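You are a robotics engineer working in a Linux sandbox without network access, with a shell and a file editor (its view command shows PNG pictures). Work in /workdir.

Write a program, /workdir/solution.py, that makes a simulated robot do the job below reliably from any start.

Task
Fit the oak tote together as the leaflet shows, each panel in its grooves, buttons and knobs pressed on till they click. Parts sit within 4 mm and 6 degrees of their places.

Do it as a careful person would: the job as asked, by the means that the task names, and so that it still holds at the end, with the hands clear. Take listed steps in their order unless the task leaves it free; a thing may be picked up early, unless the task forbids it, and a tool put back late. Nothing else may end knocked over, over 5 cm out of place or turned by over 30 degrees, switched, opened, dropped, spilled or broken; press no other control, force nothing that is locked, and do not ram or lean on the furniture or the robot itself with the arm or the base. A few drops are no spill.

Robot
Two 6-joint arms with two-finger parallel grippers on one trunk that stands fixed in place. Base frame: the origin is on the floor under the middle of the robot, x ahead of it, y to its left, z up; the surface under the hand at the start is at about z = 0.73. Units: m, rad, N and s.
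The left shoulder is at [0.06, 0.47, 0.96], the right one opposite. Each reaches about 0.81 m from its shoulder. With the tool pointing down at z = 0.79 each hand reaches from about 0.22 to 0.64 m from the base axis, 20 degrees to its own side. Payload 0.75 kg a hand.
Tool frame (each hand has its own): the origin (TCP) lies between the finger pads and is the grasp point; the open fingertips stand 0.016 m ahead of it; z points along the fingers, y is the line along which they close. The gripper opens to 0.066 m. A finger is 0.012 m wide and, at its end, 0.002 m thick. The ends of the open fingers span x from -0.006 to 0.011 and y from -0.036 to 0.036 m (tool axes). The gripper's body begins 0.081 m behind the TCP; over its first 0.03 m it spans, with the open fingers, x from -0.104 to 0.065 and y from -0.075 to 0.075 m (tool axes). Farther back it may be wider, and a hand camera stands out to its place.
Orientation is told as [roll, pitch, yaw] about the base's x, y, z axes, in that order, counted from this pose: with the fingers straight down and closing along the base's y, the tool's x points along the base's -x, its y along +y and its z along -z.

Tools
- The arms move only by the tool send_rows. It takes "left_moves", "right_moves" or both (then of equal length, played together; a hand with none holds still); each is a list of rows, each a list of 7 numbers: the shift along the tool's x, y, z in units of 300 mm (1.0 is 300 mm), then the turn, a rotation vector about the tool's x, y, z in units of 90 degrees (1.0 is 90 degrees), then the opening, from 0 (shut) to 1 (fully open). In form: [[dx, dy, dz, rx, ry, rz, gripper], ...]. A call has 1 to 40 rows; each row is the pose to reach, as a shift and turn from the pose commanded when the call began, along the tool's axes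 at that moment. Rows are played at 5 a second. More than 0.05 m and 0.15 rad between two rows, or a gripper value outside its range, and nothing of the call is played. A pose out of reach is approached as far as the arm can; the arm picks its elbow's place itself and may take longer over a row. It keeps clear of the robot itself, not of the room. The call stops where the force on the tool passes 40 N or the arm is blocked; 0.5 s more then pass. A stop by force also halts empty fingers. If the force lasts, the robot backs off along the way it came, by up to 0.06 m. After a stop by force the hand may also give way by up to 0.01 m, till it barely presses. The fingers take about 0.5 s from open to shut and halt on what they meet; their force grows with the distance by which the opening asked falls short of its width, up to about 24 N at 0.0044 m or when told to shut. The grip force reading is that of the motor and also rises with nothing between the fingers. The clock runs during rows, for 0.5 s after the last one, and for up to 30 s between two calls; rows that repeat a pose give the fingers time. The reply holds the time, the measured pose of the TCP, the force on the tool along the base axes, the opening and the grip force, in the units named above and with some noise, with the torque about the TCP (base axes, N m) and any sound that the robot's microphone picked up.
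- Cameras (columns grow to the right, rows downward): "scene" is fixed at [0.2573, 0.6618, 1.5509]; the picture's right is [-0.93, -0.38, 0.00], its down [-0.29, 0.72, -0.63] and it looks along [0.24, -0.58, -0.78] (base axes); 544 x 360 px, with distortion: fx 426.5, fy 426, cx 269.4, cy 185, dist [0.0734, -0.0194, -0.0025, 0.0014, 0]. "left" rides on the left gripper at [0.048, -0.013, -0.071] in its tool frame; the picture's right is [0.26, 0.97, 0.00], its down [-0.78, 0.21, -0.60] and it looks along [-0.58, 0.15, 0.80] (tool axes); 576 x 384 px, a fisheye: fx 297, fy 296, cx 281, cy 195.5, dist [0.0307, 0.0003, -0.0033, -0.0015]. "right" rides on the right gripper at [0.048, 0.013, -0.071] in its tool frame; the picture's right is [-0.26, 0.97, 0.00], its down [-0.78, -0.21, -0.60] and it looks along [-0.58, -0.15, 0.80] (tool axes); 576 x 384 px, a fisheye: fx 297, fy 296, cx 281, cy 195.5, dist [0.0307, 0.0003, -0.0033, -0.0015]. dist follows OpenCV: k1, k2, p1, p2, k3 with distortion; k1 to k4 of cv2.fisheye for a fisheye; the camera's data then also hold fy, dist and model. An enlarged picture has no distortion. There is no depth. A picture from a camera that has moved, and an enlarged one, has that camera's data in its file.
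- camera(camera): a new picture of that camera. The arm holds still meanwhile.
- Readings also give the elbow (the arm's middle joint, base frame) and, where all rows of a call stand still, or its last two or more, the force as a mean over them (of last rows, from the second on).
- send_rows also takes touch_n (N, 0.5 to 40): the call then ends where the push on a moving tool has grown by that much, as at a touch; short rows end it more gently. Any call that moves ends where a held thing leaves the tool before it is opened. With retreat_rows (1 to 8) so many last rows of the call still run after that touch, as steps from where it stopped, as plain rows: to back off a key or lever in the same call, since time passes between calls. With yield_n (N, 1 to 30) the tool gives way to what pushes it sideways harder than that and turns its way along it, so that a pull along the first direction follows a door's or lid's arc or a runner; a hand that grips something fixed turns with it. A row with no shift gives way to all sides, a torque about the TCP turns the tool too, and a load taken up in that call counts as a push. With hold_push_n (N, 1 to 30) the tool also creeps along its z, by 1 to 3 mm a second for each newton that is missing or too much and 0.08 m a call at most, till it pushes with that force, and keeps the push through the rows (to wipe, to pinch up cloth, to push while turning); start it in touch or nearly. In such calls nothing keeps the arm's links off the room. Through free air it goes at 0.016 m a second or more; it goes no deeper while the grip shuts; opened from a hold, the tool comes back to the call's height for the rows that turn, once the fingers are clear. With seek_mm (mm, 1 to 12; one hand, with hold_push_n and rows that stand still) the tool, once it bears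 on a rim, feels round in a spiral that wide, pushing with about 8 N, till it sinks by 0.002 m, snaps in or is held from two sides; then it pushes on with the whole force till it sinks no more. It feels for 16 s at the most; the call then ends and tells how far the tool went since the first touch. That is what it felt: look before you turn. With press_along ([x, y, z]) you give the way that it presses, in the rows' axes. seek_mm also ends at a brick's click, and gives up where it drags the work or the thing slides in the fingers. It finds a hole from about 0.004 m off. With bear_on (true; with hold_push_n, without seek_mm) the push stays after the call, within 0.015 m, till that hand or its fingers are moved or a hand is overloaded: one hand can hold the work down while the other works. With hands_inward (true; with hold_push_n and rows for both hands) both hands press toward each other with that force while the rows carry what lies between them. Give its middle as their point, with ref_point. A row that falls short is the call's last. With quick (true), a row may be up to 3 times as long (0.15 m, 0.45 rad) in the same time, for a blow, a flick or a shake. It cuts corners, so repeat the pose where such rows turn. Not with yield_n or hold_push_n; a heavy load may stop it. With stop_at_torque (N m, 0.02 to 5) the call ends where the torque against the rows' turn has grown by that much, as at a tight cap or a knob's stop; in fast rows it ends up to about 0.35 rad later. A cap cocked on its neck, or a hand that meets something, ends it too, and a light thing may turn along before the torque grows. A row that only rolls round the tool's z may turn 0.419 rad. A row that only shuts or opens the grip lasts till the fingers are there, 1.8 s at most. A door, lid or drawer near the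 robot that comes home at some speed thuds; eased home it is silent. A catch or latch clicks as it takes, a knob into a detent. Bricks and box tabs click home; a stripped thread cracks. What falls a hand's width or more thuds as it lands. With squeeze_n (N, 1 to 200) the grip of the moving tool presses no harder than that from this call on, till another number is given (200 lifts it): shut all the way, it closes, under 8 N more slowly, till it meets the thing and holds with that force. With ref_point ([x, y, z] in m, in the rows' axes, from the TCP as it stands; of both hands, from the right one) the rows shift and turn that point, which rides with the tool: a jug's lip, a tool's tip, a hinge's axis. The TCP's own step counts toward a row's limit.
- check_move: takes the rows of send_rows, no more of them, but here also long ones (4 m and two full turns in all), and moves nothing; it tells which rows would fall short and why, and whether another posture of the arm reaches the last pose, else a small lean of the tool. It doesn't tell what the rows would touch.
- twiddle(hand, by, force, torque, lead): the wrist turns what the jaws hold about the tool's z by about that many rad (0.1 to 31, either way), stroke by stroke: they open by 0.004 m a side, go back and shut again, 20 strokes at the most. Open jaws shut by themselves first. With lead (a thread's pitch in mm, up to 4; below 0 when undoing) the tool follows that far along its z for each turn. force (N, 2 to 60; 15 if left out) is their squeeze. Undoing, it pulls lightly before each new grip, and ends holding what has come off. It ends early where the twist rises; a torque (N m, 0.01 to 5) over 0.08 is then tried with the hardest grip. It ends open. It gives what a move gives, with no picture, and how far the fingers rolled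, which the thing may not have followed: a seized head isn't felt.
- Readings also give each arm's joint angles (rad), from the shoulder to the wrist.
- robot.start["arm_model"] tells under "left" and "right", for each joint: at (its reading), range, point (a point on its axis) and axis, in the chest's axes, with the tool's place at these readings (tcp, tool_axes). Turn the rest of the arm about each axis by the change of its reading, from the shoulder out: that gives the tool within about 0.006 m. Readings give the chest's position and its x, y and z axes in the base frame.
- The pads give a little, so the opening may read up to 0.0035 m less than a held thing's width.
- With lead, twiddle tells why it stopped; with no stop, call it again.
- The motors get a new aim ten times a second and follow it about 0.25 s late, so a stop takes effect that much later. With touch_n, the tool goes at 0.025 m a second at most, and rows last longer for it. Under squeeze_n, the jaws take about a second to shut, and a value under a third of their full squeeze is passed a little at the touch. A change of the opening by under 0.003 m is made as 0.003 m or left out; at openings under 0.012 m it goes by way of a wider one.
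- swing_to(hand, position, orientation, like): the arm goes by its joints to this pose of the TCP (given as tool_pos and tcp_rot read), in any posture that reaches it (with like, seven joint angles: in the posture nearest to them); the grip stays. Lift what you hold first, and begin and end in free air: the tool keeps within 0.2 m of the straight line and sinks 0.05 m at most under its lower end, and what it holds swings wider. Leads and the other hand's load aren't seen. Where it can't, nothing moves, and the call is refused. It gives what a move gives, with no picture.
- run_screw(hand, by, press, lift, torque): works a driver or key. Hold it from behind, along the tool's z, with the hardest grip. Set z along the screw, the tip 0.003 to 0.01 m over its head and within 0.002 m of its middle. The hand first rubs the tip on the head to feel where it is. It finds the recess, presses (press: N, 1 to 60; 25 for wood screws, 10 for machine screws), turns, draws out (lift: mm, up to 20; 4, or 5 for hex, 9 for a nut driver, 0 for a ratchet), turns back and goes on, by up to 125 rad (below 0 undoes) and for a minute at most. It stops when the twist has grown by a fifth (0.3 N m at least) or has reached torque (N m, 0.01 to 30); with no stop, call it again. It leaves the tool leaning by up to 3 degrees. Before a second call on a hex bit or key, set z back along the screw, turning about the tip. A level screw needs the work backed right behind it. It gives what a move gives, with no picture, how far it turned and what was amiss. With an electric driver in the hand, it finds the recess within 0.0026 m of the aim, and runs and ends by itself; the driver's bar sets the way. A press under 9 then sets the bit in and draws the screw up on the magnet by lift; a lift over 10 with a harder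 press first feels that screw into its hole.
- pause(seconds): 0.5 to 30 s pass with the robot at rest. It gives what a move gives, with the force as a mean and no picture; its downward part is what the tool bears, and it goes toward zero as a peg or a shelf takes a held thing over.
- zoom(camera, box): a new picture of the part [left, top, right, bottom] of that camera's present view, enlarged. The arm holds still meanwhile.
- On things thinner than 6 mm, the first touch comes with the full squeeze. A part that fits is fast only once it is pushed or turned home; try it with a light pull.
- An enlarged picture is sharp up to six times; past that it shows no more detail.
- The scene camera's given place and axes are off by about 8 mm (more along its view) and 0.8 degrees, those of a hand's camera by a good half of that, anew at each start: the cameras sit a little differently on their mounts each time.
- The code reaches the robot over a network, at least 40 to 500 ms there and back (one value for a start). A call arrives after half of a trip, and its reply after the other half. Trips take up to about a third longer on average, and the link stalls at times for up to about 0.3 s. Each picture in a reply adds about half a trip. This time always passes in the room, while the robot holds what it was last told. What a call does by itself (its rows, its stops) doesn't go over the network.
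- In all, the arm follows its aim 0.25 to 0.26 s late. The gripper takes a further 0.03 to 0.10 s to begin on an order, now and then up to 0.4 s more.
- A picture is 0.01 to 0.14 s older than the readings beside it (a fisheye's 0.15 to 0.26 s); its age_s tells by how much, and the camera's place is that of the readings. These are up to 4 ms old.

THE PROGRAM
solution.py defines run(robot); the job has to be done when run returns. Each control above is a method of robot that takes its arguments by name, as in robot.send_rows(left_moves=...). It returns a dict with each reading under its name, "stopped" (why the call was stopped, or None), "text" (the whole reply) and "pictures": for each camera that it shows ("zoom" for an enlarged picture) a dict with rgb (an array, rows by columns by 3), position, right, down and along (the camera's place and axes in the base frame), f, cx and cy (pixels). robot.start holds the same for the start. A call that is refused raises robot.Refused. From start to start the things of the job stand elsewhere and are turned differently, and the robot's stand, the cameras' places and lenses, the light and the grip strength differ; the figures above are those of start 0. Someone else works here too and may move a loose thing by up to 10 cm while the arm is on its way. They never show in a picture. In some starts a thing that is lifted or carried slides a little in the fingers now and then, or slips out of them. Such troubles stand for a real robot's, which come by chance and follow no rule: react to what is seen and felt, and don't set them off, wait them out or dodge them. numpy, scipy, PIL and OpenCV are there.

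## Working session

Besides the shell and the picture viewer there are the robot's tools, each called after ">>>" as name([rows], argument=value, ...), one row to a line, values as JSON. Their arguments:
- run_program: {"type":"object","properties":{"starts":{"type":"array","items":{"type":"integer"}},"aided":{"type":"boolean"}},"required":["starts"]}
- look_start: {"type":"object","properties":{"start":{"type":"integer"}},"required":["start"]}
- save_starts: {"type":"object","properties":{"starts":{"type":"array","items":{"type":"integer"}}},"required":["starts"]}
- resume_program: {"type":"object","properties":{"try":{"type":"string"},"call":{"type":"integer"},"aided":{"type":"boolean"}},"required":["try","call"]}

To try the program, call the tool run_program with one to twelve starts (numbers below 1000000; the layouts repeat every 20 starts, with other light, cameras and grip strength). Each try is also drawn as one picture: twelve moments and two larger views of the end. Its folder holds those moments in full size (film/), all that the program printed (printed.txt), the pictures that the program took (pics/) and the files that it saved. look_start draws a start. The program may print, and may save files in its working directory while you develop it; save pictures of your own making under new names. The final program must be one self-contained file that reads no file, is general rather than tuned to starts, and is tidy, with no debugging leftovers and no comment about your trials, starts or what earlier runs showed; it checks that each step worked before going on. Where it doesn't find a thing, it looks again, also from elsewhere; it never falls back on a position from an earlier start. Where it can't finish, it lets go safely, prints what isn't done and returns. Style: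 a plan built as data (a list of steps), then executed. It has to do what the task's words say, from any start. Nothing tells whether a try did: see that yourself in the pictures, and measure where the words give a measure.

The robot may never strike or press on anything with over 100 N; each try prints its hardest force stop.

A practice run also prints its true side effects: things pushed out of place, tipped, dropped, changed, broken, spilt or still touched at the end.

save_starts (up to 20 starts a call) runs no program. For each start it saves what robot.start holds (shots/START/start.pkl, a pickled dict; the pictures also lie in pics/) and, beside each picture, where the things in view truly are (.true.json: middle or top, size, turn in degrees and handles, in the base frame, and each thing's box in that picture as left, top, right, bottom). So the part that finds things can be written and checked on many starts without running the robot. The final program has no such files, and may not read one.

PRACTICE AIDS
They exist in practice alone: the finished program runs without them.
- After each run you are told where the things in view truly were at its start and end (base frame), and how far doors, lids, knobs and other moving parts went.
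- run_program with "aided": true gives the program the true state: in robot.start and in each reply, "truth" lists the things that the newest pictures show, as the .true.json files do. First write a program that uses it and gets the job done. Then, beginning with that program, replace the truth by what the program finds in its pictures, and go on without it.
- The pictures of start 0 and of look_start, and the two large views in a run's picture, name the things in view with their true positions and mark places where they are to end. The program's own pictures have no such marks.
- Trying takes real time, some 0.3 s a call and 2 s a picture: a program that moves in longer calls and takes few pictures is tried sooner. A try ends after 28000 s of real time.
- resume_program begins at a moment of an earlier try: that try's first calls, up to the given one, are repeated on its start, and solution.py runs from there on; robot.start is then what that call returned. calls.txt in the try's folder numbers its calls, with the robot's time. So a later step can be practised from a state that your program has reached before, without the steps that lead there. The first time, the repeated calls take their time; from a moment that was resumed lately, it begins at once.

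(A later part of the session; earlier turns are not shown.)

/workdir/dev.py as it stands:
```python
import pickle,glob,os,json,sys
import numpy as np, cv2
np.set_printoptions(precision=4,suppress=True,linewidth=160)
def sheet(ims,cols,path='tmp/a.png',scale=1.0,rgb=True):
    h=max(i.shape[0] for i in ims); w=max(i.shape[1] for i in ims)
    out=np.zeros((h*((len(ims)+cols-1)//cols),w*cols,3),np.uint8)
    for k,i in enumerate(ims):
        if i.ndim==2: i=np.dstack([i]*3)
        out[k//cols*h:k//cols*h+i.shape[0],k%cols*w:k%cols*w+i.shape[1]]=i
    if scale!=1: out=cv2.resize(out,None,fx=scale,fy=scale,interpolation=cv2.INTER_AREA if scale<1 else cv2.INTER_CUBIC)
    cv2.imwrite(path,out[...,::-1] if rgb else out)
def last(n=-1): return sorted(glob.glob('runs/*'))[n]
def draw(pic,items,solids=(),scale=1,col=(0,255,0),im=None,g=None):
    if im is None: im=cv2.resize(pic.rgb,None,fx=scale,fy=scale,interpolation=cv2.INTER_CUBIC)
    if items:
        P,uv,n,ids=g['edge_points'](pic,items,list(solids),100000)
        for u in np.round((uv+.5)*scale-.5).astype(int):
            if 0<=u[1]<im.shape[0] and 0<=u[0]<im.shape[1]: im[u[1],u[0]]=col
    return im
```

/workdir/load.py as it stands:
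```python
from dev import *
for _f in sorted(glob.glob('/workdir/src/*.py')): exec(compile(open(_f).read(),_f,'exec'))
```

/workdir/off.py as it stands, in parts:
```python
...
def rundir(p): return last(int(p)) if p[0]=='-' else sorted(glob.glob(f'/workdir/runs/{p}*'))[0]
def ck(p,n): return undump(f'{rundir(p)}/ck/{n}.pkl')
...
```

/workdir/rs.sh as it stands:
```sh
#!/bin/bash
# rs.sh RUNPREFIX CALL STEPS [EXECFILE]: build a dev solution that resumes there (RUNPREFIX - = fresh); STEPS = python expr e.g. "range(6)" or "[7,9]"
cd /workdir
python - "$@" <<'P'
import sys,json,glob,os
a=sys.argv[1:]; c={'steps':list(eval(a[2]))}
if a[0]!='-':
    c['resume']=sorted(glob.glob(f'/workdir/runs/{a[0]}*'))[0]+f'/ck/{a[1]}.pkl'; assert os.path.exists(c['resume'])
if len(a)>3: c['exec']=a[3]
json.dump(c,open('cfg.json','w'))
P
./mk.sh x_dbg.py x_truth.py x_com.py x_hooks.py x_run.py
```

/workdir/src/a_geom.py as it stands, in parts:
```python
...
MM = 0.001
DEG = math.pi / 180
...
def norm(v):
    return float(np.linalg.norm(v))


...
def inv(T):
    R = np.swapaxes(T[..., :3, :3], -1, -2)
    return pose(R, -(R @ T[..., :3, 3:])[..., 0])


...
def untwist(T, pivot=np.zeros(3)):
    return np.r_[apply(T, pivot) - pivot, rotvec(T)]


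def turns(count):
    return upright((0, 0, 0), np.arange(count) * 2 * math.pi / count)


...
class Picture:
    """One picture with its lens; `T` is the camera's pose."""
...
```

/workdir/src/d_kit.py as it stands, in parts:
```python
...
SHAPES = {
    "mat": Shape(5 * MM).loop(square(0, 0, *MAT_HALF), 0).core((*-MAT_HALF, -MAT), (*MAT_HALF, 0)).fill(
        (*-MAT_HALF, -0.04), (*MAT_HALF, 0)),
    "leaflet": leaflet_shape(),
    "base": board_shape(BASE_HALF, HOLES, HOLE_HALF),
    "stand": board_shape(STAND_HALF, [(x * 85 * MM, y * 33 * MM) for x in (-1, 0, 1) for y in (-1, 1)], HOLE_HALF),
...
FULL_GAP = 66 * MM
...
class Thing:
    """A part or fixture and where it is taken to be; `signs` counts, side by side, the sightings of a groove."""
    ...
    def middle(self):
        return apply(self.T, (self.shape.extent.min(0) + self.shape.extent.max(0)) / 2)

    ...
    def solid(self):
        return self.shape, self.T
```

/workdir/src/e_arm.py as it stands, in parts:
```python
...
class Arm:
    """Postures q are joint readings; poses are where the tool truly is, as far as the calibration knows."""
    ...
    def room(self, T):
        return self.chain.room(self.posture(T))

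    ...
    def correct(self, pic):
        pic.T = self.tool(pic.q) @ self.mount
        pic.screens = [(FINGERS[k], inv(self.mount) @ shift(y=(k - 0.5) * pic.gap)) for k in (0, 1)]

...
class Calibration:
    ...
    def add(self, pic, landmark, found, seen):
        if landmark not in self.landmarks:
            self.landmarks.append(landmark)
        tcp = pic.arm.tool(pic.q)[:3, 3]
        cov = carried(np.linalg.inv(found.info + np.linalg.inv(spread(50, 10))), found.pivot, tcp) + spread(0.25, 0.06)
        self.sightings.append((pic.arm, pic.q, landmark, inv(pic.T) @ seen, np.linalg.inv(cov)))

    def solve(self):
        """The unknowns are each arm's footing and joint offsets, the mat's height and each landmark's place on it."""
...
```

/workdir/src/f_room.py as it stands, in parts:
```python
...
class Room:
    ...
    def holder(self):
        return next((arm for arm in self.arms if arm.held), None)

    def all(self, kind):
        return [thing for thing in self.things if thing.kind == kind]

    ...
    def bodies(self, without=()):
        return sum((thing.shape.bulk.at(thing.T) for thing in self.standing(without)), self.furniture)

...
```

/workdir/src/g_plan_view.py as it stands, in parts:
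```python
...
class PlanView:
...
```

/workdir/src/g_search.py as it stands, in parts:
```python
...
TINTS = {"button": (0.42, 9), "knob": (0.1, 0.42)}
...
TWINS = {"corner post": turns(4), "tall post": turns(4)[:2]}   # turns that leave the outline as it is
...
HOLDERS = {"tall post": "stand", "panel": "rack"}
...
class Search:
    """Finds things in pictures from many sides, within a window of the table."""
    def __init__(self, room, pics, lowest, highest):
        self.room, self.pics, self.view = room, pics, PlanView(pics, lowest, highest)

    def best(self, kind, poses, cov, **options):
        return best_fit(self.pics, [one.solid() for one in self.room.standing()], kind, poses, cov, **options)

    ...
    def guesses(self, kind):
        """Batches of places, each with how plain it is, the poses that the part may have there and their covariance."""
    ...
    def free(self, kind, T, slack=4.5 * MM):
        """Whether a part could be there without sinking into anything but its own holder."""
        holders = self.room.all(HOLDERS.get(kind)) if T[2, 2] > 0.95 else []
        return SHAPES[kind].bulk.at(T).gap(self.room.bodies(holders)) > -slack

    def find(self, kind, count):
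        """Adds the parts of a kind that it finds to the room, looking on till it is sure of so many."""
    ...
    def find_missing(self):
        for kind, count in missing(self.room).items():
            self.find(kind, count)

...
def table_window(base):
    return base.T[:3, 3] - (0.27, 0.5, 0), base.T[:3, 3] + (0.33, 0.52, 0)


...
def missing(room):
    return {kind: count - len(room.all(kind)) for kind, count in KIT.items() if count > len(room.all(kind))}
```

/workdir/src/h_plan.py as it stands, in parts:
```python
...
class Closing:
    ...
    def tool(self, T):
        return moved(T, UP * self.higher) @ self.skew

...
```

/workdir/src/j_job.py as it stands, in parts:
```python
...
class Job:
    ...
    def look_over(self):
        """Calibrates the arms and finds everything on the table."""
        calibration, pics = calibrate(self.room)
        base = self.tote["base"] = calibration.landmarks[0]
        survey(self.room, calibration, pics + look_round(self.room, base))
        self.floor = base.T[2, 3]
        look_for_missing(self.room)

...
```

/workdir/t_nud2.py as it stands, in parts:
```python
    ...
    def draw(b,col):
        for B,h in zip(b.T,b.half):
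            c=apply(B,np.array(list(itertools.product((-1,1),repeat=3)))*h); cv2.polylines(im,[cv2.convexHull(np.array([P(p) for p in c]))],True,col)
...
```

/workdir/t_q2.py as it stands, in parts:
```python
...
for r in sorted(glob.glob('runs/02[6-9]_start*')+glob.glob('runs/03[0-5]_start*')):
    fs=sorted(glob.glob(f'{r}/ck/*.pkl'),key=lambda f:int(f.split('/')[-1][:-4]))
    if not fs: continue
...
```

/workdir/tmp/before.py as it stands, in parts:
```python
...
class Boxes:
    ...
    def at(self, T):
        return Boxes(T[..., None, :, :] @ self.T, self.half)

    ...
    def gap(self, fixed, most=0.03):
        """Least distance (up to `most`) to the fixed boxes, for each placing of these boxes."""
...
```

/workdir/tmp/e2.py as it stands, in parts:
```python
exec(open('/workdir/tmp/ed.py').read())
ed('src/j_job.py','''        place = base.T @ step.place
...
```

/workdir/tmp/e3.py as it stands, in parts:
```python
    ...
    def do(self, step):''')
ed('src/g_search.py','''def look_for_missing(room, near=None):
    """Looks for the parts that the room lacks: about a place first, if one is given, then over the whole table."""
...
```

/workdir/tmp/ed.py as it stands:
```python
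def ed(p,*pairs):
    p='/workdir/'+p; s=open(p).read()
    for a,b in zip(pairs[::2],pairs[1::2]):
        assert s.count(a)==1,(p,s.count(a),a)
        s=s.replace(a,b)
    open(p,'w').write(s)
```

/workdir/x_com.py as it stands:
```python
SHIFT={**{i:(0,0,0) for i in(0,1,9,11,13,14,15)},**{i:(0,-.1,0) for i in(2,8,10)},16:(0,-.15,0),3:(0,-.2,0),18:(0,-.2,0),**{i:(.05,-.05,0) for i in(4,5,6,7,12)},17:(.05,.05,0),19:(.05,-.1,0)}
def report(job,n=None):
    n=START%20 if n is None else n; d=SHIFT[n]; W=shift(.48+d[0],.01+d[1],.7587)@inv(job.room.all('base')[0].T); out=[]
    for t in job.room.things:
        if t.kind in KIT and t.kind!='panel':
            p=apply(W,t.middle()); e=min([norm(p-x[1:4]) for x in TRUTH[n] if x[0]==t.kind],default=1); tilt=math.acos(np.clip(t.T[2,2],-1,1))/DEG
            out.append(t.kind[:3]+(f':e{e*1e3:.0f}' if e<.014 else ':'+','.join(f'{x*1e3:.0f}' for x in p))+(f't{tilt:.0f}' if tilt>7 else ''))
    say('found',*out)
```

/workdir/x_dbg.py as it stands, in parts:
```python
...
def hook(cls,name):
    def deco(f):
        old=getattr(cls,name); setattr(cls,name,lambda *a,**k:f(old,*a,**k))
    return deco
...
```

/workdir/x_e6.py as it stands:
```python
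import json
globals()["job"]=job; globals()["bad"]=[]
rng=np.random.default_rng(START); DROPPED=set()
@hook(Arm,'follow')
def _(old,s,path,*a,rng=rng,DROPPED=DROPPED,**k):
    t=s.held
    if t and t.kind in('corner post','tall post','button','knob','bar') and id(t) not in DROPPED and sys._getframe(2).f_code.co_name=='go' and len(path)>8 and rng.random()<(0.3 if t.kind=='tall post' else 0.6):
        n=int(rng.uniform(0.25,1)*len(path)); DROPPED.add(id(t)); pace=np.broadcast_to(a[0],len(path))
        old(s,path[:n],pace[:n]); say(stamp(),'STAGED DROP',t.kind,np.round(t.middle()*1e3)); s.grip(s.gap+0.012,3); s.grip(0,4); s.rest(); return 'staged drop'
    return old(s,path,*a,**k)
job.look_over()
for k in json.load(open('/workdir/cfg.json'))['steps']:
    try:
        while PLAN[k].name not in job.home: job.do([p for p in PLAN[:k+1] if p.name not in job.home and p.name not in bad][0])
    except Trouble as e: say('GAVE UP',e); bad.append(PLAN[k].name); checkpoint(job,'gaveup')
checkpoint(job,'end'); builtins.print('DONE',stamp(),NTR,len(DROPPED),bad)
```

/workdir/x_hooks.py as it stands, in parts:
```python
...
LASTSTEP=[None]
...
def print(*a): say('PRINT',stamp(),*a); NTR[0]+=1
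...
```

View /workdir/tmp/a.png

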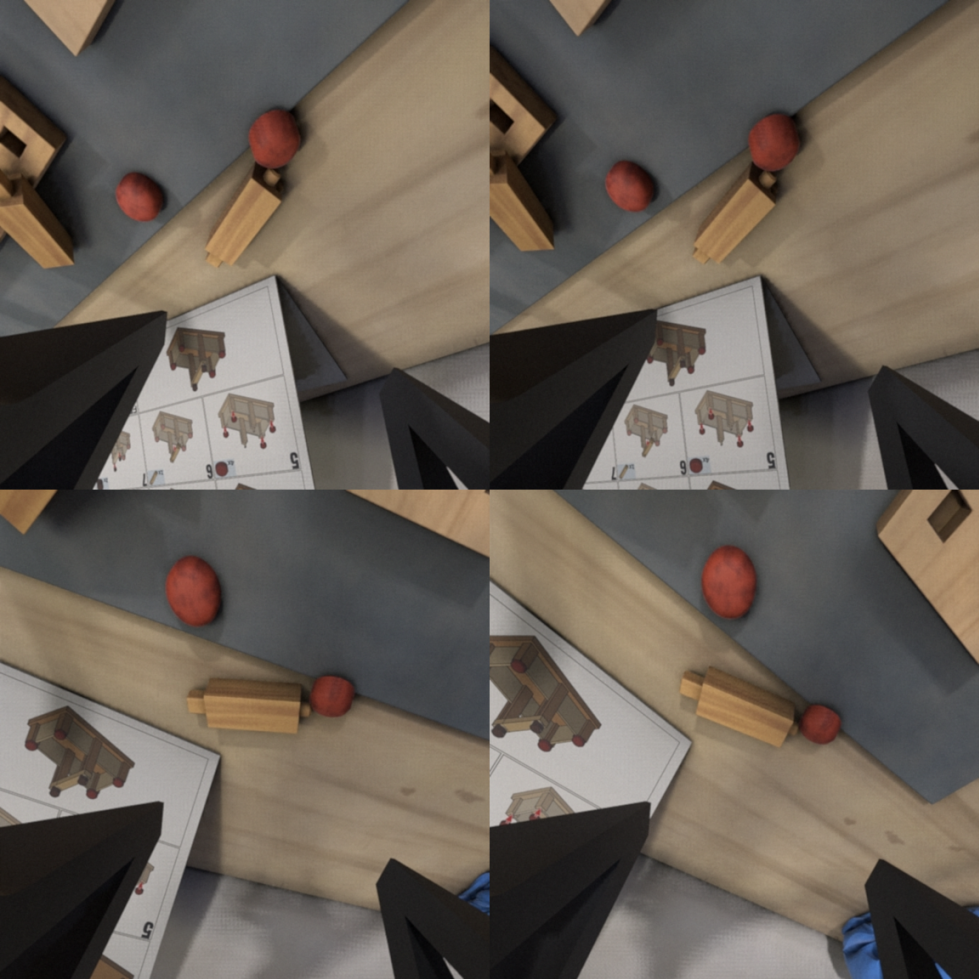

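>>> save_starts(starts=[200,205,218])

```text
shots/200: start.pkl, pics/000_scene.true.json, pics/000_right.true.json, pics/000_left.true.json
shots/205: start.pkl, pics/000_scene.true.json, pics/000_right.true.json, pics/000_left.true.json
shots/218: start.pkl, pics/000_scene.true.json, pics/000_right.true.json, pics/000_left.true.json
```

```bash
cd /workdir; export OMP_NUM_THREADS=1 OPENBLAS_NUM_THREADS=1; cat > t_c14.py <<'E'
from off import *
import types
def pics_of(run,lo,hi,job):
    d=rundir(run); n=int(d.split('start')[-1]); start=pickle.load(open(f'shots/{n}/start.pkl','rb')); told={a.name:Arm(types.SimpleNamespace(start=start),a.name).mount for a in job.room.arms}
    fs=sorted([f for f in glob.glob(d+'/pics/*.png') if not os.path.basename(f).startswith('000')],key=lambda f:int(os.path.basename(f).split('_')[0]))
    calls=[int(l.split()[0]) for l in open(d+'/calls.txt') if 'zoom' in l or 'camera' in l]; out=[]
    for c,f in zip(calls,fs):
        if lo<=c<=hi:
            data=json.load(open(f[:-3]+'json')); data['rgb']=cv2.imread(f)[...,::-1].copy(); pic=Picture(data); pic.c=c; out.append(pic)
    last=None
    for pic in out:
        def cost(arm):
            q=arm.chain.solve(pic.T@inv(told[arm.name])); return -min(arm.chain.room(q),.05)*20+norm(pic.T[:2,3]-arm.chain.shoulder[:2])+10*norm(untwist(arm.chain.tool(q)@told[arm.name]@inv(pic.T)))
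        arm=min(job.room.arms,key=cost); pic.arm,pic.gap,pic.q=arm,FULL_GAP,arm.chain.solve(pic.T@inv(told[arm.name])); arm.correct(pic)
    return out
if __name__=='__main__':
    job=ck('050_start200',747); room=job.room
    lost=job.astray; room.things.remove(lost); print(missing(room))
    pics=pics_of('050_start200',748,755,job); t=np.array([*lost.middle()[:2],room.table+.03]); s=Search(room,pics,t-.19,t+.19)
    old=Search.free
    def free(self,kind,T,slack=4.5*MM):
        holders=self.room.all(HOLDERS.get(kind)) if T[2,2]>.95 else []
        return SHAPES[kind].bulk.at(T).gap(self.room.bodies(holders+self.room.all('button')+self.room.all('knob')))>-slack
    for f in (old,free):
        Search.free=f; before=list(room.things); s.find_missing(); print([(t.kind,np.round(t.middle()*1e3),round(math.acos(t.T[2,2])/DEG)) for t in room.things if t not in before]); room.things=before
E
python t_c14.py
```

```text
{'corner post': 2}
[]
[]
```

```bash
cd /workdir; export OMP_NUM_THREADS=1 OPENBLAS_NUM_THREADS=1; cat src/g_plan_view.py | sed -n 1,105p; cat > t_c15.py <<'E'
from t_c14 import *
job=ck('050_start200',747); room=job.room
lost=job.astray; room.things.remove(lost)
pics=pics_of('050_start200',748,755,job); t=np.array([*lost.middle()[:2],room.table+.03]); s=Search(room,pics,t-.19,t+.19)
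print([p.arm.name for p in pics],[(x.kind,np.round(x.middle()*1e3)) for x in room.all('button')], lost.middle())
for b,batch in enumerate(s.guesses('corner post')):
    for k,(share,poses,cov) in enumerate(batch):
        m=Thing('corner post',poses[0]).middle()
        if norm(m[:2]-(.667,.2))<.02:
            sc,T=s.best('corner post',poses,cov); th=Thing('corner post',T)
            print(b,k,f'{share:.2f} {sc:.2f}',np.round(th.middle()*1e3),np.round(T[:3,2],2),[(o.kind,round(th.shape.bulk.at(T).gap(o.shape.bulk.at(o.T))*1e3)) for o in room.things if th.shape.bulk.at(T).gap(o.shape.bulk.at(o.T))<0],round(th.shape.bulk.at(T).gap(room.furniture)*1e3),sum(s.free('corner post',T,9*MM) for T in poses))
E
python t_c15.py
```

```text
# --------------------------------------------------------------------------------------
# Many pictures laid over each other on level planes, to find what stands on the table
# --------------------------------------------------------------------------------------
CELL, BINS = 2 * MM, 12


def open_pixels(pic):
    """Where in a picture the robot's own hands do not show."""
    uv = np.stack(np.meshgrid(np.arange(3.5, pic.w, 8), np.arange(3.5, pic.h, 8)), -1)
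    covered = hidden(np.zeros(3), 0.3 * pic.rays(uv).reshape(-1, 3), pic.screens, -2 * MM).reshape(uv.shape[:2])
    return cv2.resize(cv2.dilate(covered.astype(np.uint8), None), (pic.w, pic.h), interpolation=cv2.INTER_NEAREST) == 0


def edge_pixels(pic, allowed):
    """Pixels on edges, with the edges' directions and strengths."""
    gx, gy = (cv2.Sobel(pic.tone(), cv2.CV_32F, *order, scale=1 / 8) for order in ((1, 0), (0, 1)))
    xx, yy, xy = (gx * gx).sum(2), (gy * gy).sum(2), (gx * gy).sum(2)
    angle, size = np.arctan2(2 * xy, xx - yy) / 2, np.sqrt(np.hypot(2 * xy, xx - yy))
    dx, dy = ((2000 * size * f(angle)).astype(np.int16) for f in (np.cos, np.sin))
    v, u = np.nonzero((cv2.Canny(dx, dy, 25, 45, L2gradient=True) > 0) & allowed)
    return (np.column_stack([u, v]).astype(float), np.column_stack([-np.sin(angle[v, u]), np.cos(angle[v, u])]),
            size[v, u] / (size[v, u] + 0.025))


def redness(pic):
    """High on the painted buttons, middling on the knobs and low on wood and mat, in any light."""
    v = np.log(cv2.GaussianBlur(pic.rgb.astype(np.float32), (0, 0), 1.0) + 6)
    red = v[..., 0] + v[..., 2] - 2 * v[..., 1]
    return np.minimum(red - np.median(red), v[..., 0] - v[..., 1] - 0.05)


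class PlanView:
    def __init__(self, pics, lowest, highest):
        self.pics, self.lowest = pics, np.array(lowest[:2])
        self.size = tuple(np.ceil((np.array(highest[:2]) - self.lowest) / CELL).astype(int))
        self.xy = self.lowest + CELL * np.stack(np.indices(self.size), -1)
        self.open = [open_pixels(pic) for pic in pics]
        self.edges = [edge_pixels(pic, allowed) for pic, allowed in zip(pics, self.open)]
        self.levels = {}

    def views(self, z, step=1):
        """For each picture, the pixels of the cells at height z, and which of the cells it shows well."""
        P = np.insert(self.xy[::step, ::step], 2, z, -1)
        for pic, allowed in zip(self.pics, self.open):
            uv, ray = pic.project(P), P - pic.T[:3, 3]
            steep = np.hypot(ray[..., 0], ray[..., 1]) < -1.7 * ray[..., 2]
            shown = pic.inside(uv, 2) & (ray @ pic.T[:3, 2] > 0.02) & steep
            yield uv, shown & (sample(allowed.astype(np.uint8), uv) > 0)

    def level(self, z):
        """For each direction and cell at height z, the share of the pictures that show such an edge there."""
        key = round(z / MM)
        if key not in self.levels:
            total, count = np.zeros((BINS,) + self.size, np.float32), np.zeros(self.size, np.float32)
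            for pic, (uv, along, strength), (_, shown) in zip(self.pics, self.edges, self.views(z, 4)):
                shown = np.kron(shown, np.ones((4, 4), bool))[:self.size[0], :self.size[1]]
                at = pic.on_level(uv, z)[:, :2]
                along = unit(pic.on_level(uv + along, z)[:, :2] - at)
                turn, votes = np.arctan2(along[:, 1], along[:, 0]) * BINS / math.pi, np.zeros_like(total)
                for aside, weight in ((-0.9, 0.7), (0.9, 0.7), (-0.35, 1), (0.35, 1)):
                    cells = np.round((at - self.lowest) / CELL + aside * along[:, ::-1] * (1, -1)).astype(int)
                    on = ((cells >= 0) & (cells < self.size)).all(1)
                    for near in (np.floor(turn[on]), np.ceil(turn[on])):
                        votes[near.astype(int) % BINS, cells[on, 0], cells[on, 1]] = weight * strength[on]
                total += votes * shown
                count += shown
            self.levels[key] = total / (count + 1)
        return self.levels[key]

    def line(self, edges, middle, direction, half):
        """The mean of the edges along a line at that offset from each cell."""
        n = int(np.clip(half / CELL, 2, 24))
        steps = np.round((middle + np.outer((np.arange(n) + 0.5) / n * 2 - 1, direction) * half) / CELL).astype(int)
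        pad = np.abs(steps).max()
        plane = np.pad(edges[round(math.atan2(direction[1], direction[0]) * BINS / math.pi) % BINS], pad)
        return sum(plane[i:i + self.size[0], j:j + self.size[1]] for i, j in steps + pad) / n

    def peaks(self, score, most, apart):
        top = (score == cv2.dilate(score, np.ones((2 * int(apart / CELL) + 1,) * 2, np.uint8))) & (score > 0)
        return [tuple(cell) for cell in np.argwhere(top)[np.argsort(-score[top])[:most]]]

    def outlines(self, z, half, most, swing=90 * DEG, allowed=True):
        """The best places, as (score, pose) pairs, for a level rectangle at height z, or a line if it has no width."""
        swing = min(swing, 45 * DEG) if half[0] == half[1] else swing
        yaws = np.linspace(-swing, swing, int(swing * max(half) / CELL / 1.1) + 4, endpoint=False)
        best, turn, edges = np.zeros(self.size, np.float32), np.zeros(self.size), self.level(z)
        for yaw in yaws:
            axes = about(2, yaw)[:2, :2].T
            sides = [(self.line(edges, side * half[1 - k] * axes[1 - k], axes[k], half[k]), half[k] ** 0.5)
                     for k in (0, 1) for side in (-1, 1) if half[k]]
            score = np.exp(sum(np.log(side + 0.03) * weight for side, weight in sides) / sum(w for _, w in sides))
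            turn[score > best] = yaw
            best = np.maximum(best, score).astype(np.float32)
        return [(best[c], upright((*self.xy[c], z), turn[c])) for c in self.peaks(best * allowed, most, 0.012)]

    def blobs(self, z, radius, low, high, most):
        """The best places for a round thing at height z whose redness lies between the bounds."""
        total, count = 0, 0
        for pic, (uv, shown) in zip(self.pics, self.views(z)):
            red = sample(redness(pic), uv)
            total, count = total + ((red > low) & (red < high) & shown), count + shown
        score = cv2.GaussianBlur((total / (count + 1)).astype(np.float32), (0, 0), 0.45 * radius / CELL)
        return [(score[c], shift(*self.xy[c], z)) for c in self.peaks(score, most, radius)]
['left', 'left', 'left', 'left'] [('button', array([378., 342., 749.])), ('button', array([273., 323., 746.])), ('button', array([650., 258., 744.])), ('button', array([611., 155., 749.]))] [0.7 0.2 0.7]
```

```bash
cd /workdir; export OMP_NUM_THREADS=1 OPENBLAS_NUM_THREADS=1; cat > t_c15.py <<'E'
from t_c14 import *
job=ck('050_start200',747); room=job.room
lost=job.astray; room.things.remove(lost)
pics=pics_of('050_start200',748,755,job); t=np.array([*lost.middle()[:2],room.table+.03]); s=Search(room,pics,t-.19,t+.19)
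print([np.round(p.T[:3,3]*1e3) for p in pics])
for b,batch in enumerate(s.guesses('corner post')):
    print(b,[(round(float(share),2),*np.round(Thing('corner post',poses[0]).middle()[:2]*1e3).astype(int).tolist()) for share,poses,cov in batch[:5]])
import load
sheet([draw(p,[x.solid() for x in room.things+[lost,room.mat]],g=load.__dict__) for p in pics],2,'tmp/a.png',.8)
E
python t_c15.py
```

```text
[array([ 578.,  345., 1006.]), array([ 565.,  334., 1004.]), array([ 509.,  200., 1008.]), array([ 520.,  141., 1010.])]
0 [(0.32, 506, 108), (0.31, 506, 88), (0.3, 674, 86), (0.29, 566, 186), (0.27, 534, 162)]
1 [(0.29, 564, 176), (0.29, 680, 80), (0.28, 516, 82), (0.28, 510, 104), (0.27, 580, 176)]
2 [(0.25, 515, 93), (0.24, 735, 71), (0.24, 571, 133), (0.23, 631, 102), (0.22, 511, 115)]
3 [(0.24, 508, 87), (0.22, 577, 123), (0.22, 738, 58), (0.21, 511, 55), (0.21, 688, 60)]
4 [(0.26, 725, 77), (0.24, 517, 109), (0.24, 509, 125), (0.23, 525, 149), (0.23, 573, 144)]
5 [(0.25, 731, 75), (0.24, 627, 106), (0.24, 573, 138), (0.24, 523, 145), (0.23, 511, 121)]
6 [(0.26, 575, 150), (0.25, 715, 79), (0.24, 529, 155), (0.23, 515, 131), (0.23, 703, 61)]
```

View /workdir/tmp/a.png

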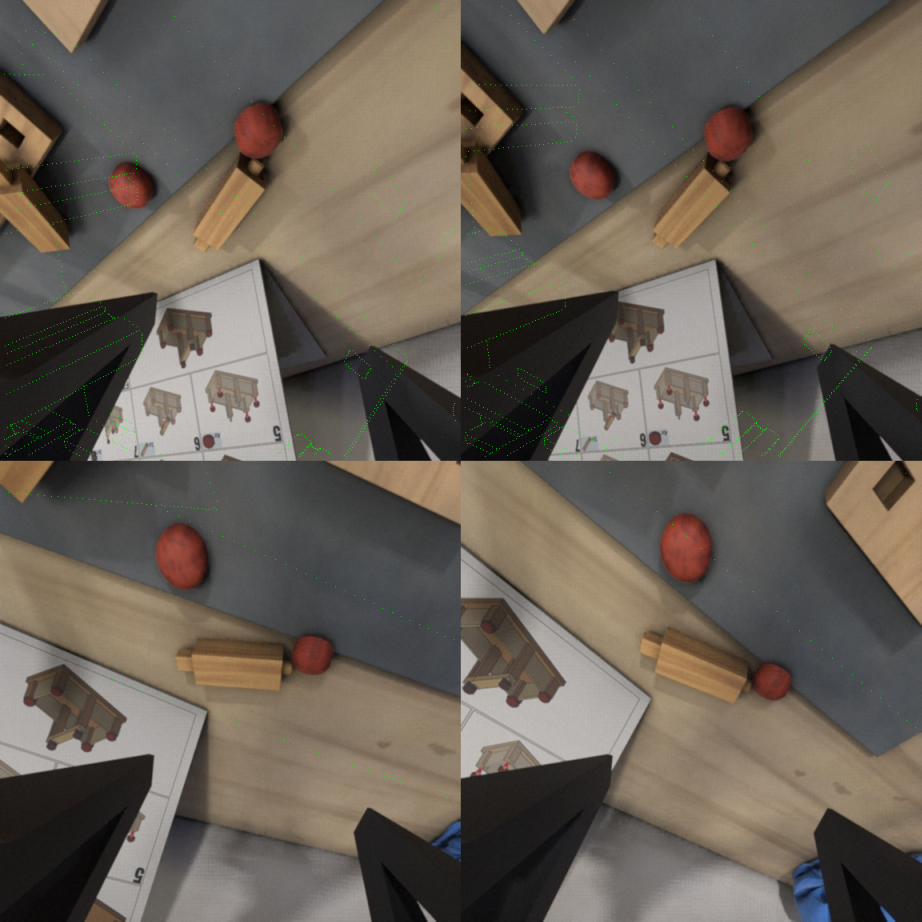

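```bash
cd /workdir; grep -n "class Picture" -A32 src/c_fit.py; cat runs/050_start200/pics/816_zoom.json | tr -d ' \n'; python -c "
import cv2;print(cv2.imread('runs/050_start200/pics/816_zoom.png').shape)"
```

```text
{"position":[0.5132,0.2096,1.0066],"right":[-0.2084,0.9756,-0.0683],"down":[0.5208,0.1699,0.8366],"along":[0.8279,0.1388,-0.5435],"f":410.7,"cx":315.9,"cy":463.3,"age_s":0.205}(576, 576, 3)
```

```bash
cd /workdir; grep -n "class Picture" -A22 src/*.py | cut -c1-170; grep -n "def draw" -A3 x_dbg.py dev.py | head; grep -n "def show" -A10 x_dbg.py | cut -c1-220
```

```text
src/a_geom.py:157:class Picture:
src/a_geom.py-158-    """One picture with its lens; `T` is the camera's pose."""
src/a_geom.py-159-
src/a_geom.py-160-    def __init__(self, data):
src/a_geom.py-161-        self.rgb = np.ascontiguousarray(data["rgb"])
src/a_geom.py-162-        self.h, self.w = self.rgb.shape[:2]
src/a_geom.py-163-        self.f = np.array([data["f"], data.get("fy", data["f"])], float)
src/a_geom.py-164-        self.c = np.array([data["cx"], data["cy"]], float)
src/a_geom.py-165-        self.fisheye = np.array(data["dist"], float) if data.get("model") == "fisheye" else None
src/a_geom.py-166-        self.T = pose(nearest_rotation(np.column_stack([data["right"], data["down"], data["along"]])), data["position"])
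src/a_geom.py-167-        self.screens = []
src/a_geom.py-168-        self.tones = None
src/a_geom.py-169-
src/a_geom.py-170-    def bent(self, t):
src/a_geom.py-171-        k, t2 = self.fisheye, t * t
src/a_geom.py-172-        return 1 + t2 * (k[0] + t2 * (k[1] + t2 * (k[2] + t2 * k[3])))
src/a_geom.py-173-
src/a_geom.py-174-    def pixels(self, P):
src/a_geom.py-175-        """Pixels of points given in the camera's frame."""
src/a_geom.py-176-        P = np.asarray(P, float)
src/a_geom.py-177-        if self.fisheye is None:
src/a_geom.py-178-            return P[..., :2] / np.maximum(P[..., 2:], 1e-4) * self.f + self.c
src/a_geom.py-179-        r = np.hypot(P[..., 0], P[..., 1]) + 1e-12
dev.py:13:def draw(pic,items,solids=(),scale=1,col=(0,255,0),im=None,g=None):
dev.py-14-    if im is None: im=cv2.resize(pic.rgb,None,fx=scale,fy=scale,interpolation=cv2.INTER_CUBIC)
dev.py-15-    if items:
dev.py-16-        P,uv,n,ids=g['edge_points'](pic,items,list(solids),100000)
8:def show(name,pic,movers,solids=()):
9-    im=pic.rgb.copy()
10-    for col,m in zip([(0,255,0),(0,255,255),(255,0,255),(255,255,0)]*19,movers):
11-        P,uv,n,ids=edge_points(pic,[m],[x for x in movers if x is not m]+list(solids),100000)
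12-        u=np.round(uv).astype(int); im[u[:,1],u[:,0]]=col
13-    NSH[0]+=1; cv2.putText(im,f'{NSH[0]} {name}',(4,16),0,.55,(255,255,255),1)
14-    cv2.imwrite(f'v{NSH[0]:03d}.jpg',im[...,::-1],[1,92]); return NSH[0]
15-def gname(G):
16-    z=G[:3,2]; return f'p{np.round(apply(G,PINCH)*1e3)} az{math.degrees(math.atan2(z[1],z[0])):.0f} t{math.degrees(math.acos(-z[2])):.0f}'
17-def extra(r): return [l for l in r['text'].split('\n') if l and not l.startswith(('stops so far','t:','left_','right_','chest','left j','right j'))]
18-def brief(arm):
```

```bash
cd /workdir; export OMP_NUM_THREADS=1 OPENBLAS_NUM_THREADS=1; sed -i 's/pic.c=c;/pic.call=c;/' t_c14.py; python t_c14.py; cat > t_c15.py <<'E'
from t_c14 import *
def probe(run,c,lo,hi,kind,at,window=None):
    job=ck(run,c); room=job.room
    if job.astray in room.things: room.things.remove(job.astray)
    for a in room.arms:
        if a.held: room.things.remove(a.held); a.held=None
    pics=pics_of(run,lo,hi,job); t=np.array([*at,room.table+.03]); s=Search(room,pics,t-.19,t+.19); print(run,len(pics),missing(room))
    for b,batch in enumerate(s.guesses(kind)):
        rank=0
        for k,(share,poses,cov) in enumerate(batch):
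            m=Thing(kind,poses[0]).middle(); fr=[T for T in poses if s.free(kind,T,9*MM)]; rank+=bool(fr)
            if norm(m[:2]-at)<.022:
                sc,T=s.best(kind,poses,cov); th=Thing(kind,T)
                if sc>.25: print(' ',b,k,rank,f'{share:.2f} {sc:.2f}',np.round(th.middle()*1e3),np.round(T[:3,2],2),[(o.kind,round(th.shape.bulk.at(T).gap(o.shape.bulk.at(o.T))*1e3)) for o in room.things if th.shape.bulk.at(T).gap(o.shape.bulk.at(o.T))<0],round(th.shape.bulk.at(T).gap(room.furniture)*1e3),len(fr))
    return job,pics,s
if __name__=='__main__':
    probe('050_start200',747,748,755,'corner post',(.667,.2))
    probe('050_start200',747,756,793,'corner post',(.564,.078))
E
python t_c15.py; grep -n "STAGED\|searched" runs/050_start218/out.txt | sed -n 5,9p | cut -c1-100; ls runs/050_start218/ck runs/050_start205/ck | sort -n | tr '\n' ' ' | cut -c1-500
```

```text
{'corner post': 2}
[]
[('corner post', array([671., 204., 744.]), 90)]
050_start200 4 {'corner post': 2}
  2 0 1 0.47 0.47 [669. 210. 743.] [ 0.3 -1.   0. ] [('button', -12)] -1 5
  3 0 1 0.60 0.46 [671. 204. 744.] [-0.3  1.  -0. ] [('button', -6)] -1 4
050_start200 18 {'corner post': 2}
  4 3 3 0.28 0.43 [567.  83. 770.] [ 0.7 -0.7 -0.3] [('base', 0)] 1 10
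  5 2 1 0.31 0.44 [567.  83. 770.] [ 0.7 -0.7 -0.3] [('base', 0)] 1 0
102:[308 t837 cpu147 m376] STAGED DROP corner post [490.  95. 900.]
108:[325 t882 cpu153 m376] searched {'corner post': 1} found [('corner post', array([572., 136., 752
128:[366 t996 cpu172 m376] STAGED DROP corner post [ 512. -277.  894.]
135:[377 t1020 cpu190 m376] searched {'corner post': 1} found []
136:[416 t1144 cpu221 m376] searched {'corner post': 1} found []
 runs/050_start205/ck: runs/050_start218/ck: 62.pkl 64.pkl 70.pkl 72.pkl 83.pkl 87.pkl 92.pkl 94.pkl 103.pkl 128.pkl 130.pkl 138.pkl 146.pkl 155.pkl 163.pkl 171.pkl 179.pkl 187.pkl 190.pkl 200.pkl 202.pkl 211.pkl 219.pkl 222.pkl 276.pkl 285.pkl 299.pkl 307.pkl 310.pkl 331.pkl 339.pkl 348.pkl 355.pkl 357.pkl 365.pkl 368.pkl 433.pkl 460.pkl 469.pkl 472.pkl 509.pkl 568.pkl 578.pkl 585.pkl 590.pkl 609.pkl 618.pkl 628.pkl 661.pkl 725.pkl 733.pkl 737.pkl 743.pkl 750.pkl 758.pkl 774.pkl 776.pkl 782.pkl
```

```bash
cd /workdir; export OMP_NUM_THREADS=1 OPENBLAS_NUM_THREADS=1; cat > t_c16.py <<'E'
from t_c14 import *
import re
def cands(run,c,lo,hi,kind):
    job=ck(run,c); room=job.room
    if job.astray in room.things: room.things.remove(job.astray)
    for a in room.arms:
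        if a.held: room.things.remove(a.held); a.held=None
    pics=pics_of(run,lo,hi,job); base=room.all('base')[0]; s=Search(room,pics,*table_window(base)); rec=[]
    s.admit=lambda kind,found,least,most:(rec.append(found),0)[1]
    s.find(kind,missing(room)[kind])
    print(run,lo,len(pics),[(round(sc,2),*np.round(Thing(kind,T).middle()*1e3).astype(int).tolist(),'' if s.free(kind,T) else 'X') for sc,T in sorted(rec[-1],key=first,reverse=True)[:5]],flush=True)
def ends(run): return [int(re.match(r'\[(\d+)',l)[1]) for l in open(rundir(run)+'/out.txt') if 'searched' in l]
def before(run,n): return max(c for c in (int(os.path.basename(f)[:-4]) for f in glob.glob(rundir(run)+'/ck/*.pkl')) if c<=n)
run,kind,lo,hi=sys.argv[1],sys.argv[2],int(sys.argv[3]),int(sys.argv[4]); e=ends(run)
for a,b in zip(e,e[1:]):
    if lo<=a<hi and b-a>30 and b-a<45: cands(run,before(run,a),a+1,b,kind)
E
(python t_c16.py 050_start200 "corner post" 650 800; python t_c16.py 050_start205 "tall post" 80 330) > tmp/A.txt 2>&1 & (python t_c16.py 050_start218 "corner post" 370 420;python t_c16.py 050_start218 "corner post" 915 1050 ) > tmp/B.txt 2>&1; wait; cat tmp/A.txt tmp/B.txt | cut -c1-260
```

```text
050_start200 656 18 []
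050_start200 696 18 []
050_start200 756 18 [(0.48, 669, 210, 744, 'X'), (0.42, 669, 211, 744, 'X'), (0.39, 669, 211, 744, 'X')]
050_start200 794 18 [(0.49, 669, 211, 744, 'X'), (0.38, 669, 211, 744, 'X')]
050_start205 97 18 []
050_start205 136 18 [(0.33, 645, -24, 763, '')]
050_start205 174 9 [(0.3, 321, 142, 778, '')]
050_start205 205 18 []
050_start205 244 18 []
050_start205 282 18 []
050_start205 320 18 []
050_start218 378 18 []
050_start218 417 18 []
050_start218 928 18 [(0.34, 458, -429, 770, '')]
050_start218 967 18 []
050_start218 1005 18 []
050_start218 1043 18 []
```

```bash
cd /workdir; export OMP_NUM_THREADS=1 OPENBLAS_NUM_THREADS=1; cat > t_c17.py <<'E'
from t_c14 import *
def probe(run,c,lo,hi,kind,at):
    job=ck(run,c); room=job.room
    if job.astray in room.things: room.things.remove(job.astray)
    for a in room.arms:
        if a.held: room.things.remove(a.held); a.held=None
    pics=pics_of(run,lo,hi,job); base=room.all('base')[0]; t=np.array([*at,room.table+.03])
    s=Search(room,pics,*(table_window(base) if len(pics)>5 else (t-.19,t+.19))); print(run,lo,len(pics),missing(room))
    for b,batch in enumerate(s.guesses(kind)):
        rank=0
        for k,(share,poses,cov) in enumerate(batch):
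            m=Thing(kind,poses[0]).middle(); fr=[T for T in poses if s.free(kind,T,9*MM)]; rank+=bool(fr)
            if norm(m[:2]-at)<.03:
                sc,T=s.best(kind,poses,cov)
                if sc>.25:
                    sc2,T=s.best(kind,T@TWINS.get(kind,turns(1)),cov/4,guesses=10,count=8); th=Thing(kind,T)
                    print(' ',b,k,'rank',rank,f'{share:.2f} {sc:.2f} {sc2:.2f}',np.round(th.middle()*1e3),np.round(T[:3,2],2),s.free(kind,T),len(fr),flush=True)
eval(sys.argv[1])
E
(python t_c17.py "[probe('050_start200',646,a,b,'corner post',(.564,.08)) for a,b in((647,655),(656,695),(696,733))]"; python t_c17.py "[probe('050_start218',368,a,b,'corner post',(.562,-.283)) for a,b in((369,377),(378,416))]") > tmp/A.txt 2>&1 & (python t_c17.py "[probe('050_start205',87,a,b,'tall post',(.657,-.037)) for a,b in((88,96),(97,135),(136,173))]" ) > tmp/B.txt 2>&1; wait; cat tmp/A.txt tmp/B.txt | cut -c1-200
```

```text
050_start200 647 4 {'corner post': 1}
  3 4 rank 0 0.32 0.46 0.33 [543.  53. 743.] [-0.   1.  -0.1] False 0
  3 9 rank 0 0.29 0.44 0.51 [543.  96. 743.] [-0.   1.   0.1] False 0
  5 2 rank 0 0.34 0.47 0.48 [567.  83. 769.] [ 0.7 -0.7 -0.3] True 0
050_start200 656 18 {'corner post': 1}
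  3 56 rank 8 0.28 0.60 0.00 [544.  53. 743.] [ 0.   1.  -0.1] False 0
  4 19 rank 19 0.30 0.44 0.49 [567.  84. 770.] [ 0.7 -0.7 -0.3] True 10
  5 10 rank 7 0.33 0.44 0.49 [567.  84. 770.] [ 0.7 -0.7 -0.3] True 0
050_start200 696 18 {'corner post': 1}
  4 42 rank 24 0.25 0.29 0.32 [571.  80. 768.] [-0.7  0.7  0.3] True 10
050_start218 369 4 {'corner post': 1}
  3 10 rank 0 0.34 0.26 0.28 [ 547. -286.  744.] [-0. -1.  0.] False 0
  3 27 rank 0 0.27 0.66 0.57 [ 547. -257.  745.] [ 0. -1. -0.] False 0
050_start218 378 18 {'corner post': 1}
  3 43 rank 5 0.29 0.30 0.30 [ 548. -280.  739.] [ 0.  -1.  -0.1] False 0
050_start205 88 4 {'tall post': 1}
050_start205 97 18 {'tall post': 1}
050_start205 136 18 {'tall post': 1}
  1 18 rank 0 0.32 0.26 0.29 [657. -20. 749.] [ 1.   0.2 -0. ] False 0
  2 24 rank 0 0.33 0.28 0.28 [662. -18. 740.] [ 1.   0.2 -0.1] False 0
  4 28 rank 1 0.30 0.26 0.37 [645. -24. 763.] [ 0.9  0.2 -0.2] True 2
```

```bash
cd /workdir; export OMP_NUM_THREADS=1 OPENBLAS_NUM_THREADS=1; cp -r src bak/src_c14a; python - <<'E'
exec(open('/workdir/tmp/ed.py').read())
ed('src/g_search.py','''PlanView(pics, lowest, highest)

    def best''','''PlanView(pics, lowest, highest)
        self.loose_caps = [thing for thing in room.things if thing.kind in TINTS and not thing.placed]

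    def best''',
'''        """Whether a part could be there without sinking into anything but its own holder."""
        holders = self.room.all(HOLDERS.get(kind)) if T[2, 2] > 0.95 else []
        return SHAPES[kind].bulk.at(T).gap(self.room.bodies(holders)) > -slack''',
'''        """Whether a part could be there without sinking into more than its holder or a cap that it has pushed aside."""
        holders = self.room.all(HOLDERS.get(kind)) if T[2, 2] > 0.95 else []
        return SHAPES[kind].bulk.at(T).gap(self.room.bodies(holders + self.loose_caps * (kind not in TINTS))) > -slack''')
E
python t_c14.py
sed -i "s/t.kind in('corner post','tall post','button','knob','bar')/t.kind in('button','knob','bar')/" x_e6.py
python - <<'E'
s=open('/workdir/x_e6.py').read()
s=s.replace("job.look_over()","""@hook(Job,'pick_up')
def _(old,s,step,direct):
    if not [t for t in s.room.all(step.kind) if not t.placed]: s.failures[step.name]+=5
    return old(s,step,direct)
job.look_over()""")
s=s.replace("rng.random()<(0.3 if t.kind=='tall post' else 0.6)","rng.random()<0.6 and not(t.kind,LASTSTEP[0].name) in DROPPED").replace("DROPPED.add(id(t));","DROPPED.add((t.kind,LASTSTEP[0].name));")
open('/workdir/x_e6.py','w').write(s)
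E
cat x_e6.py | cut -c1-200 | sed -n 4,14p; ./rs.sh - 0 "range(19)" x_e6.py
```

```text
{'corner post': 2}
[('corner post', array([671., 204., 744.]), 90)]
[('corner post', array([671., 204., 744.]), 90)]
@hook(Arm,'follow')
def _(old,s,path,*a,rng=rng,DROPPED=DROPPED,**k):
    t=s.held
    if t and t.kind in('button','knob','bar') and id(t) not in DROPPED and sys._getframe(2).f_code.co_name=='go' and len(path)>8 and rng.random()<0.6 and not(t.kind,LASTSTEP[0].name) in DROPPED:
        n=int(rng.uniform(0.25,1)*len(path)); DROPPED.add((t.kind,LASTSTEP[0].name)); pace=np.broadcast_to(a[0],len(path))
        old(s,path[:n],pace[:n]); say(stamp(),'STAGED DROP',t.kind,np.round(t.middle()*1e3)); s.grip(s.gap+0.012,3); s.grip(0,4); s.rest(); return 'staged drop'
    return old(s,path,*a,**k)
@hook(Job,'pick_up')
def _(old,s,step,direct):
    if not [t for t in s.room.all(step.kind) if not t.placed]: s.failures[step.name]+=5
    return old(s,step,direct)
17:16:38
```

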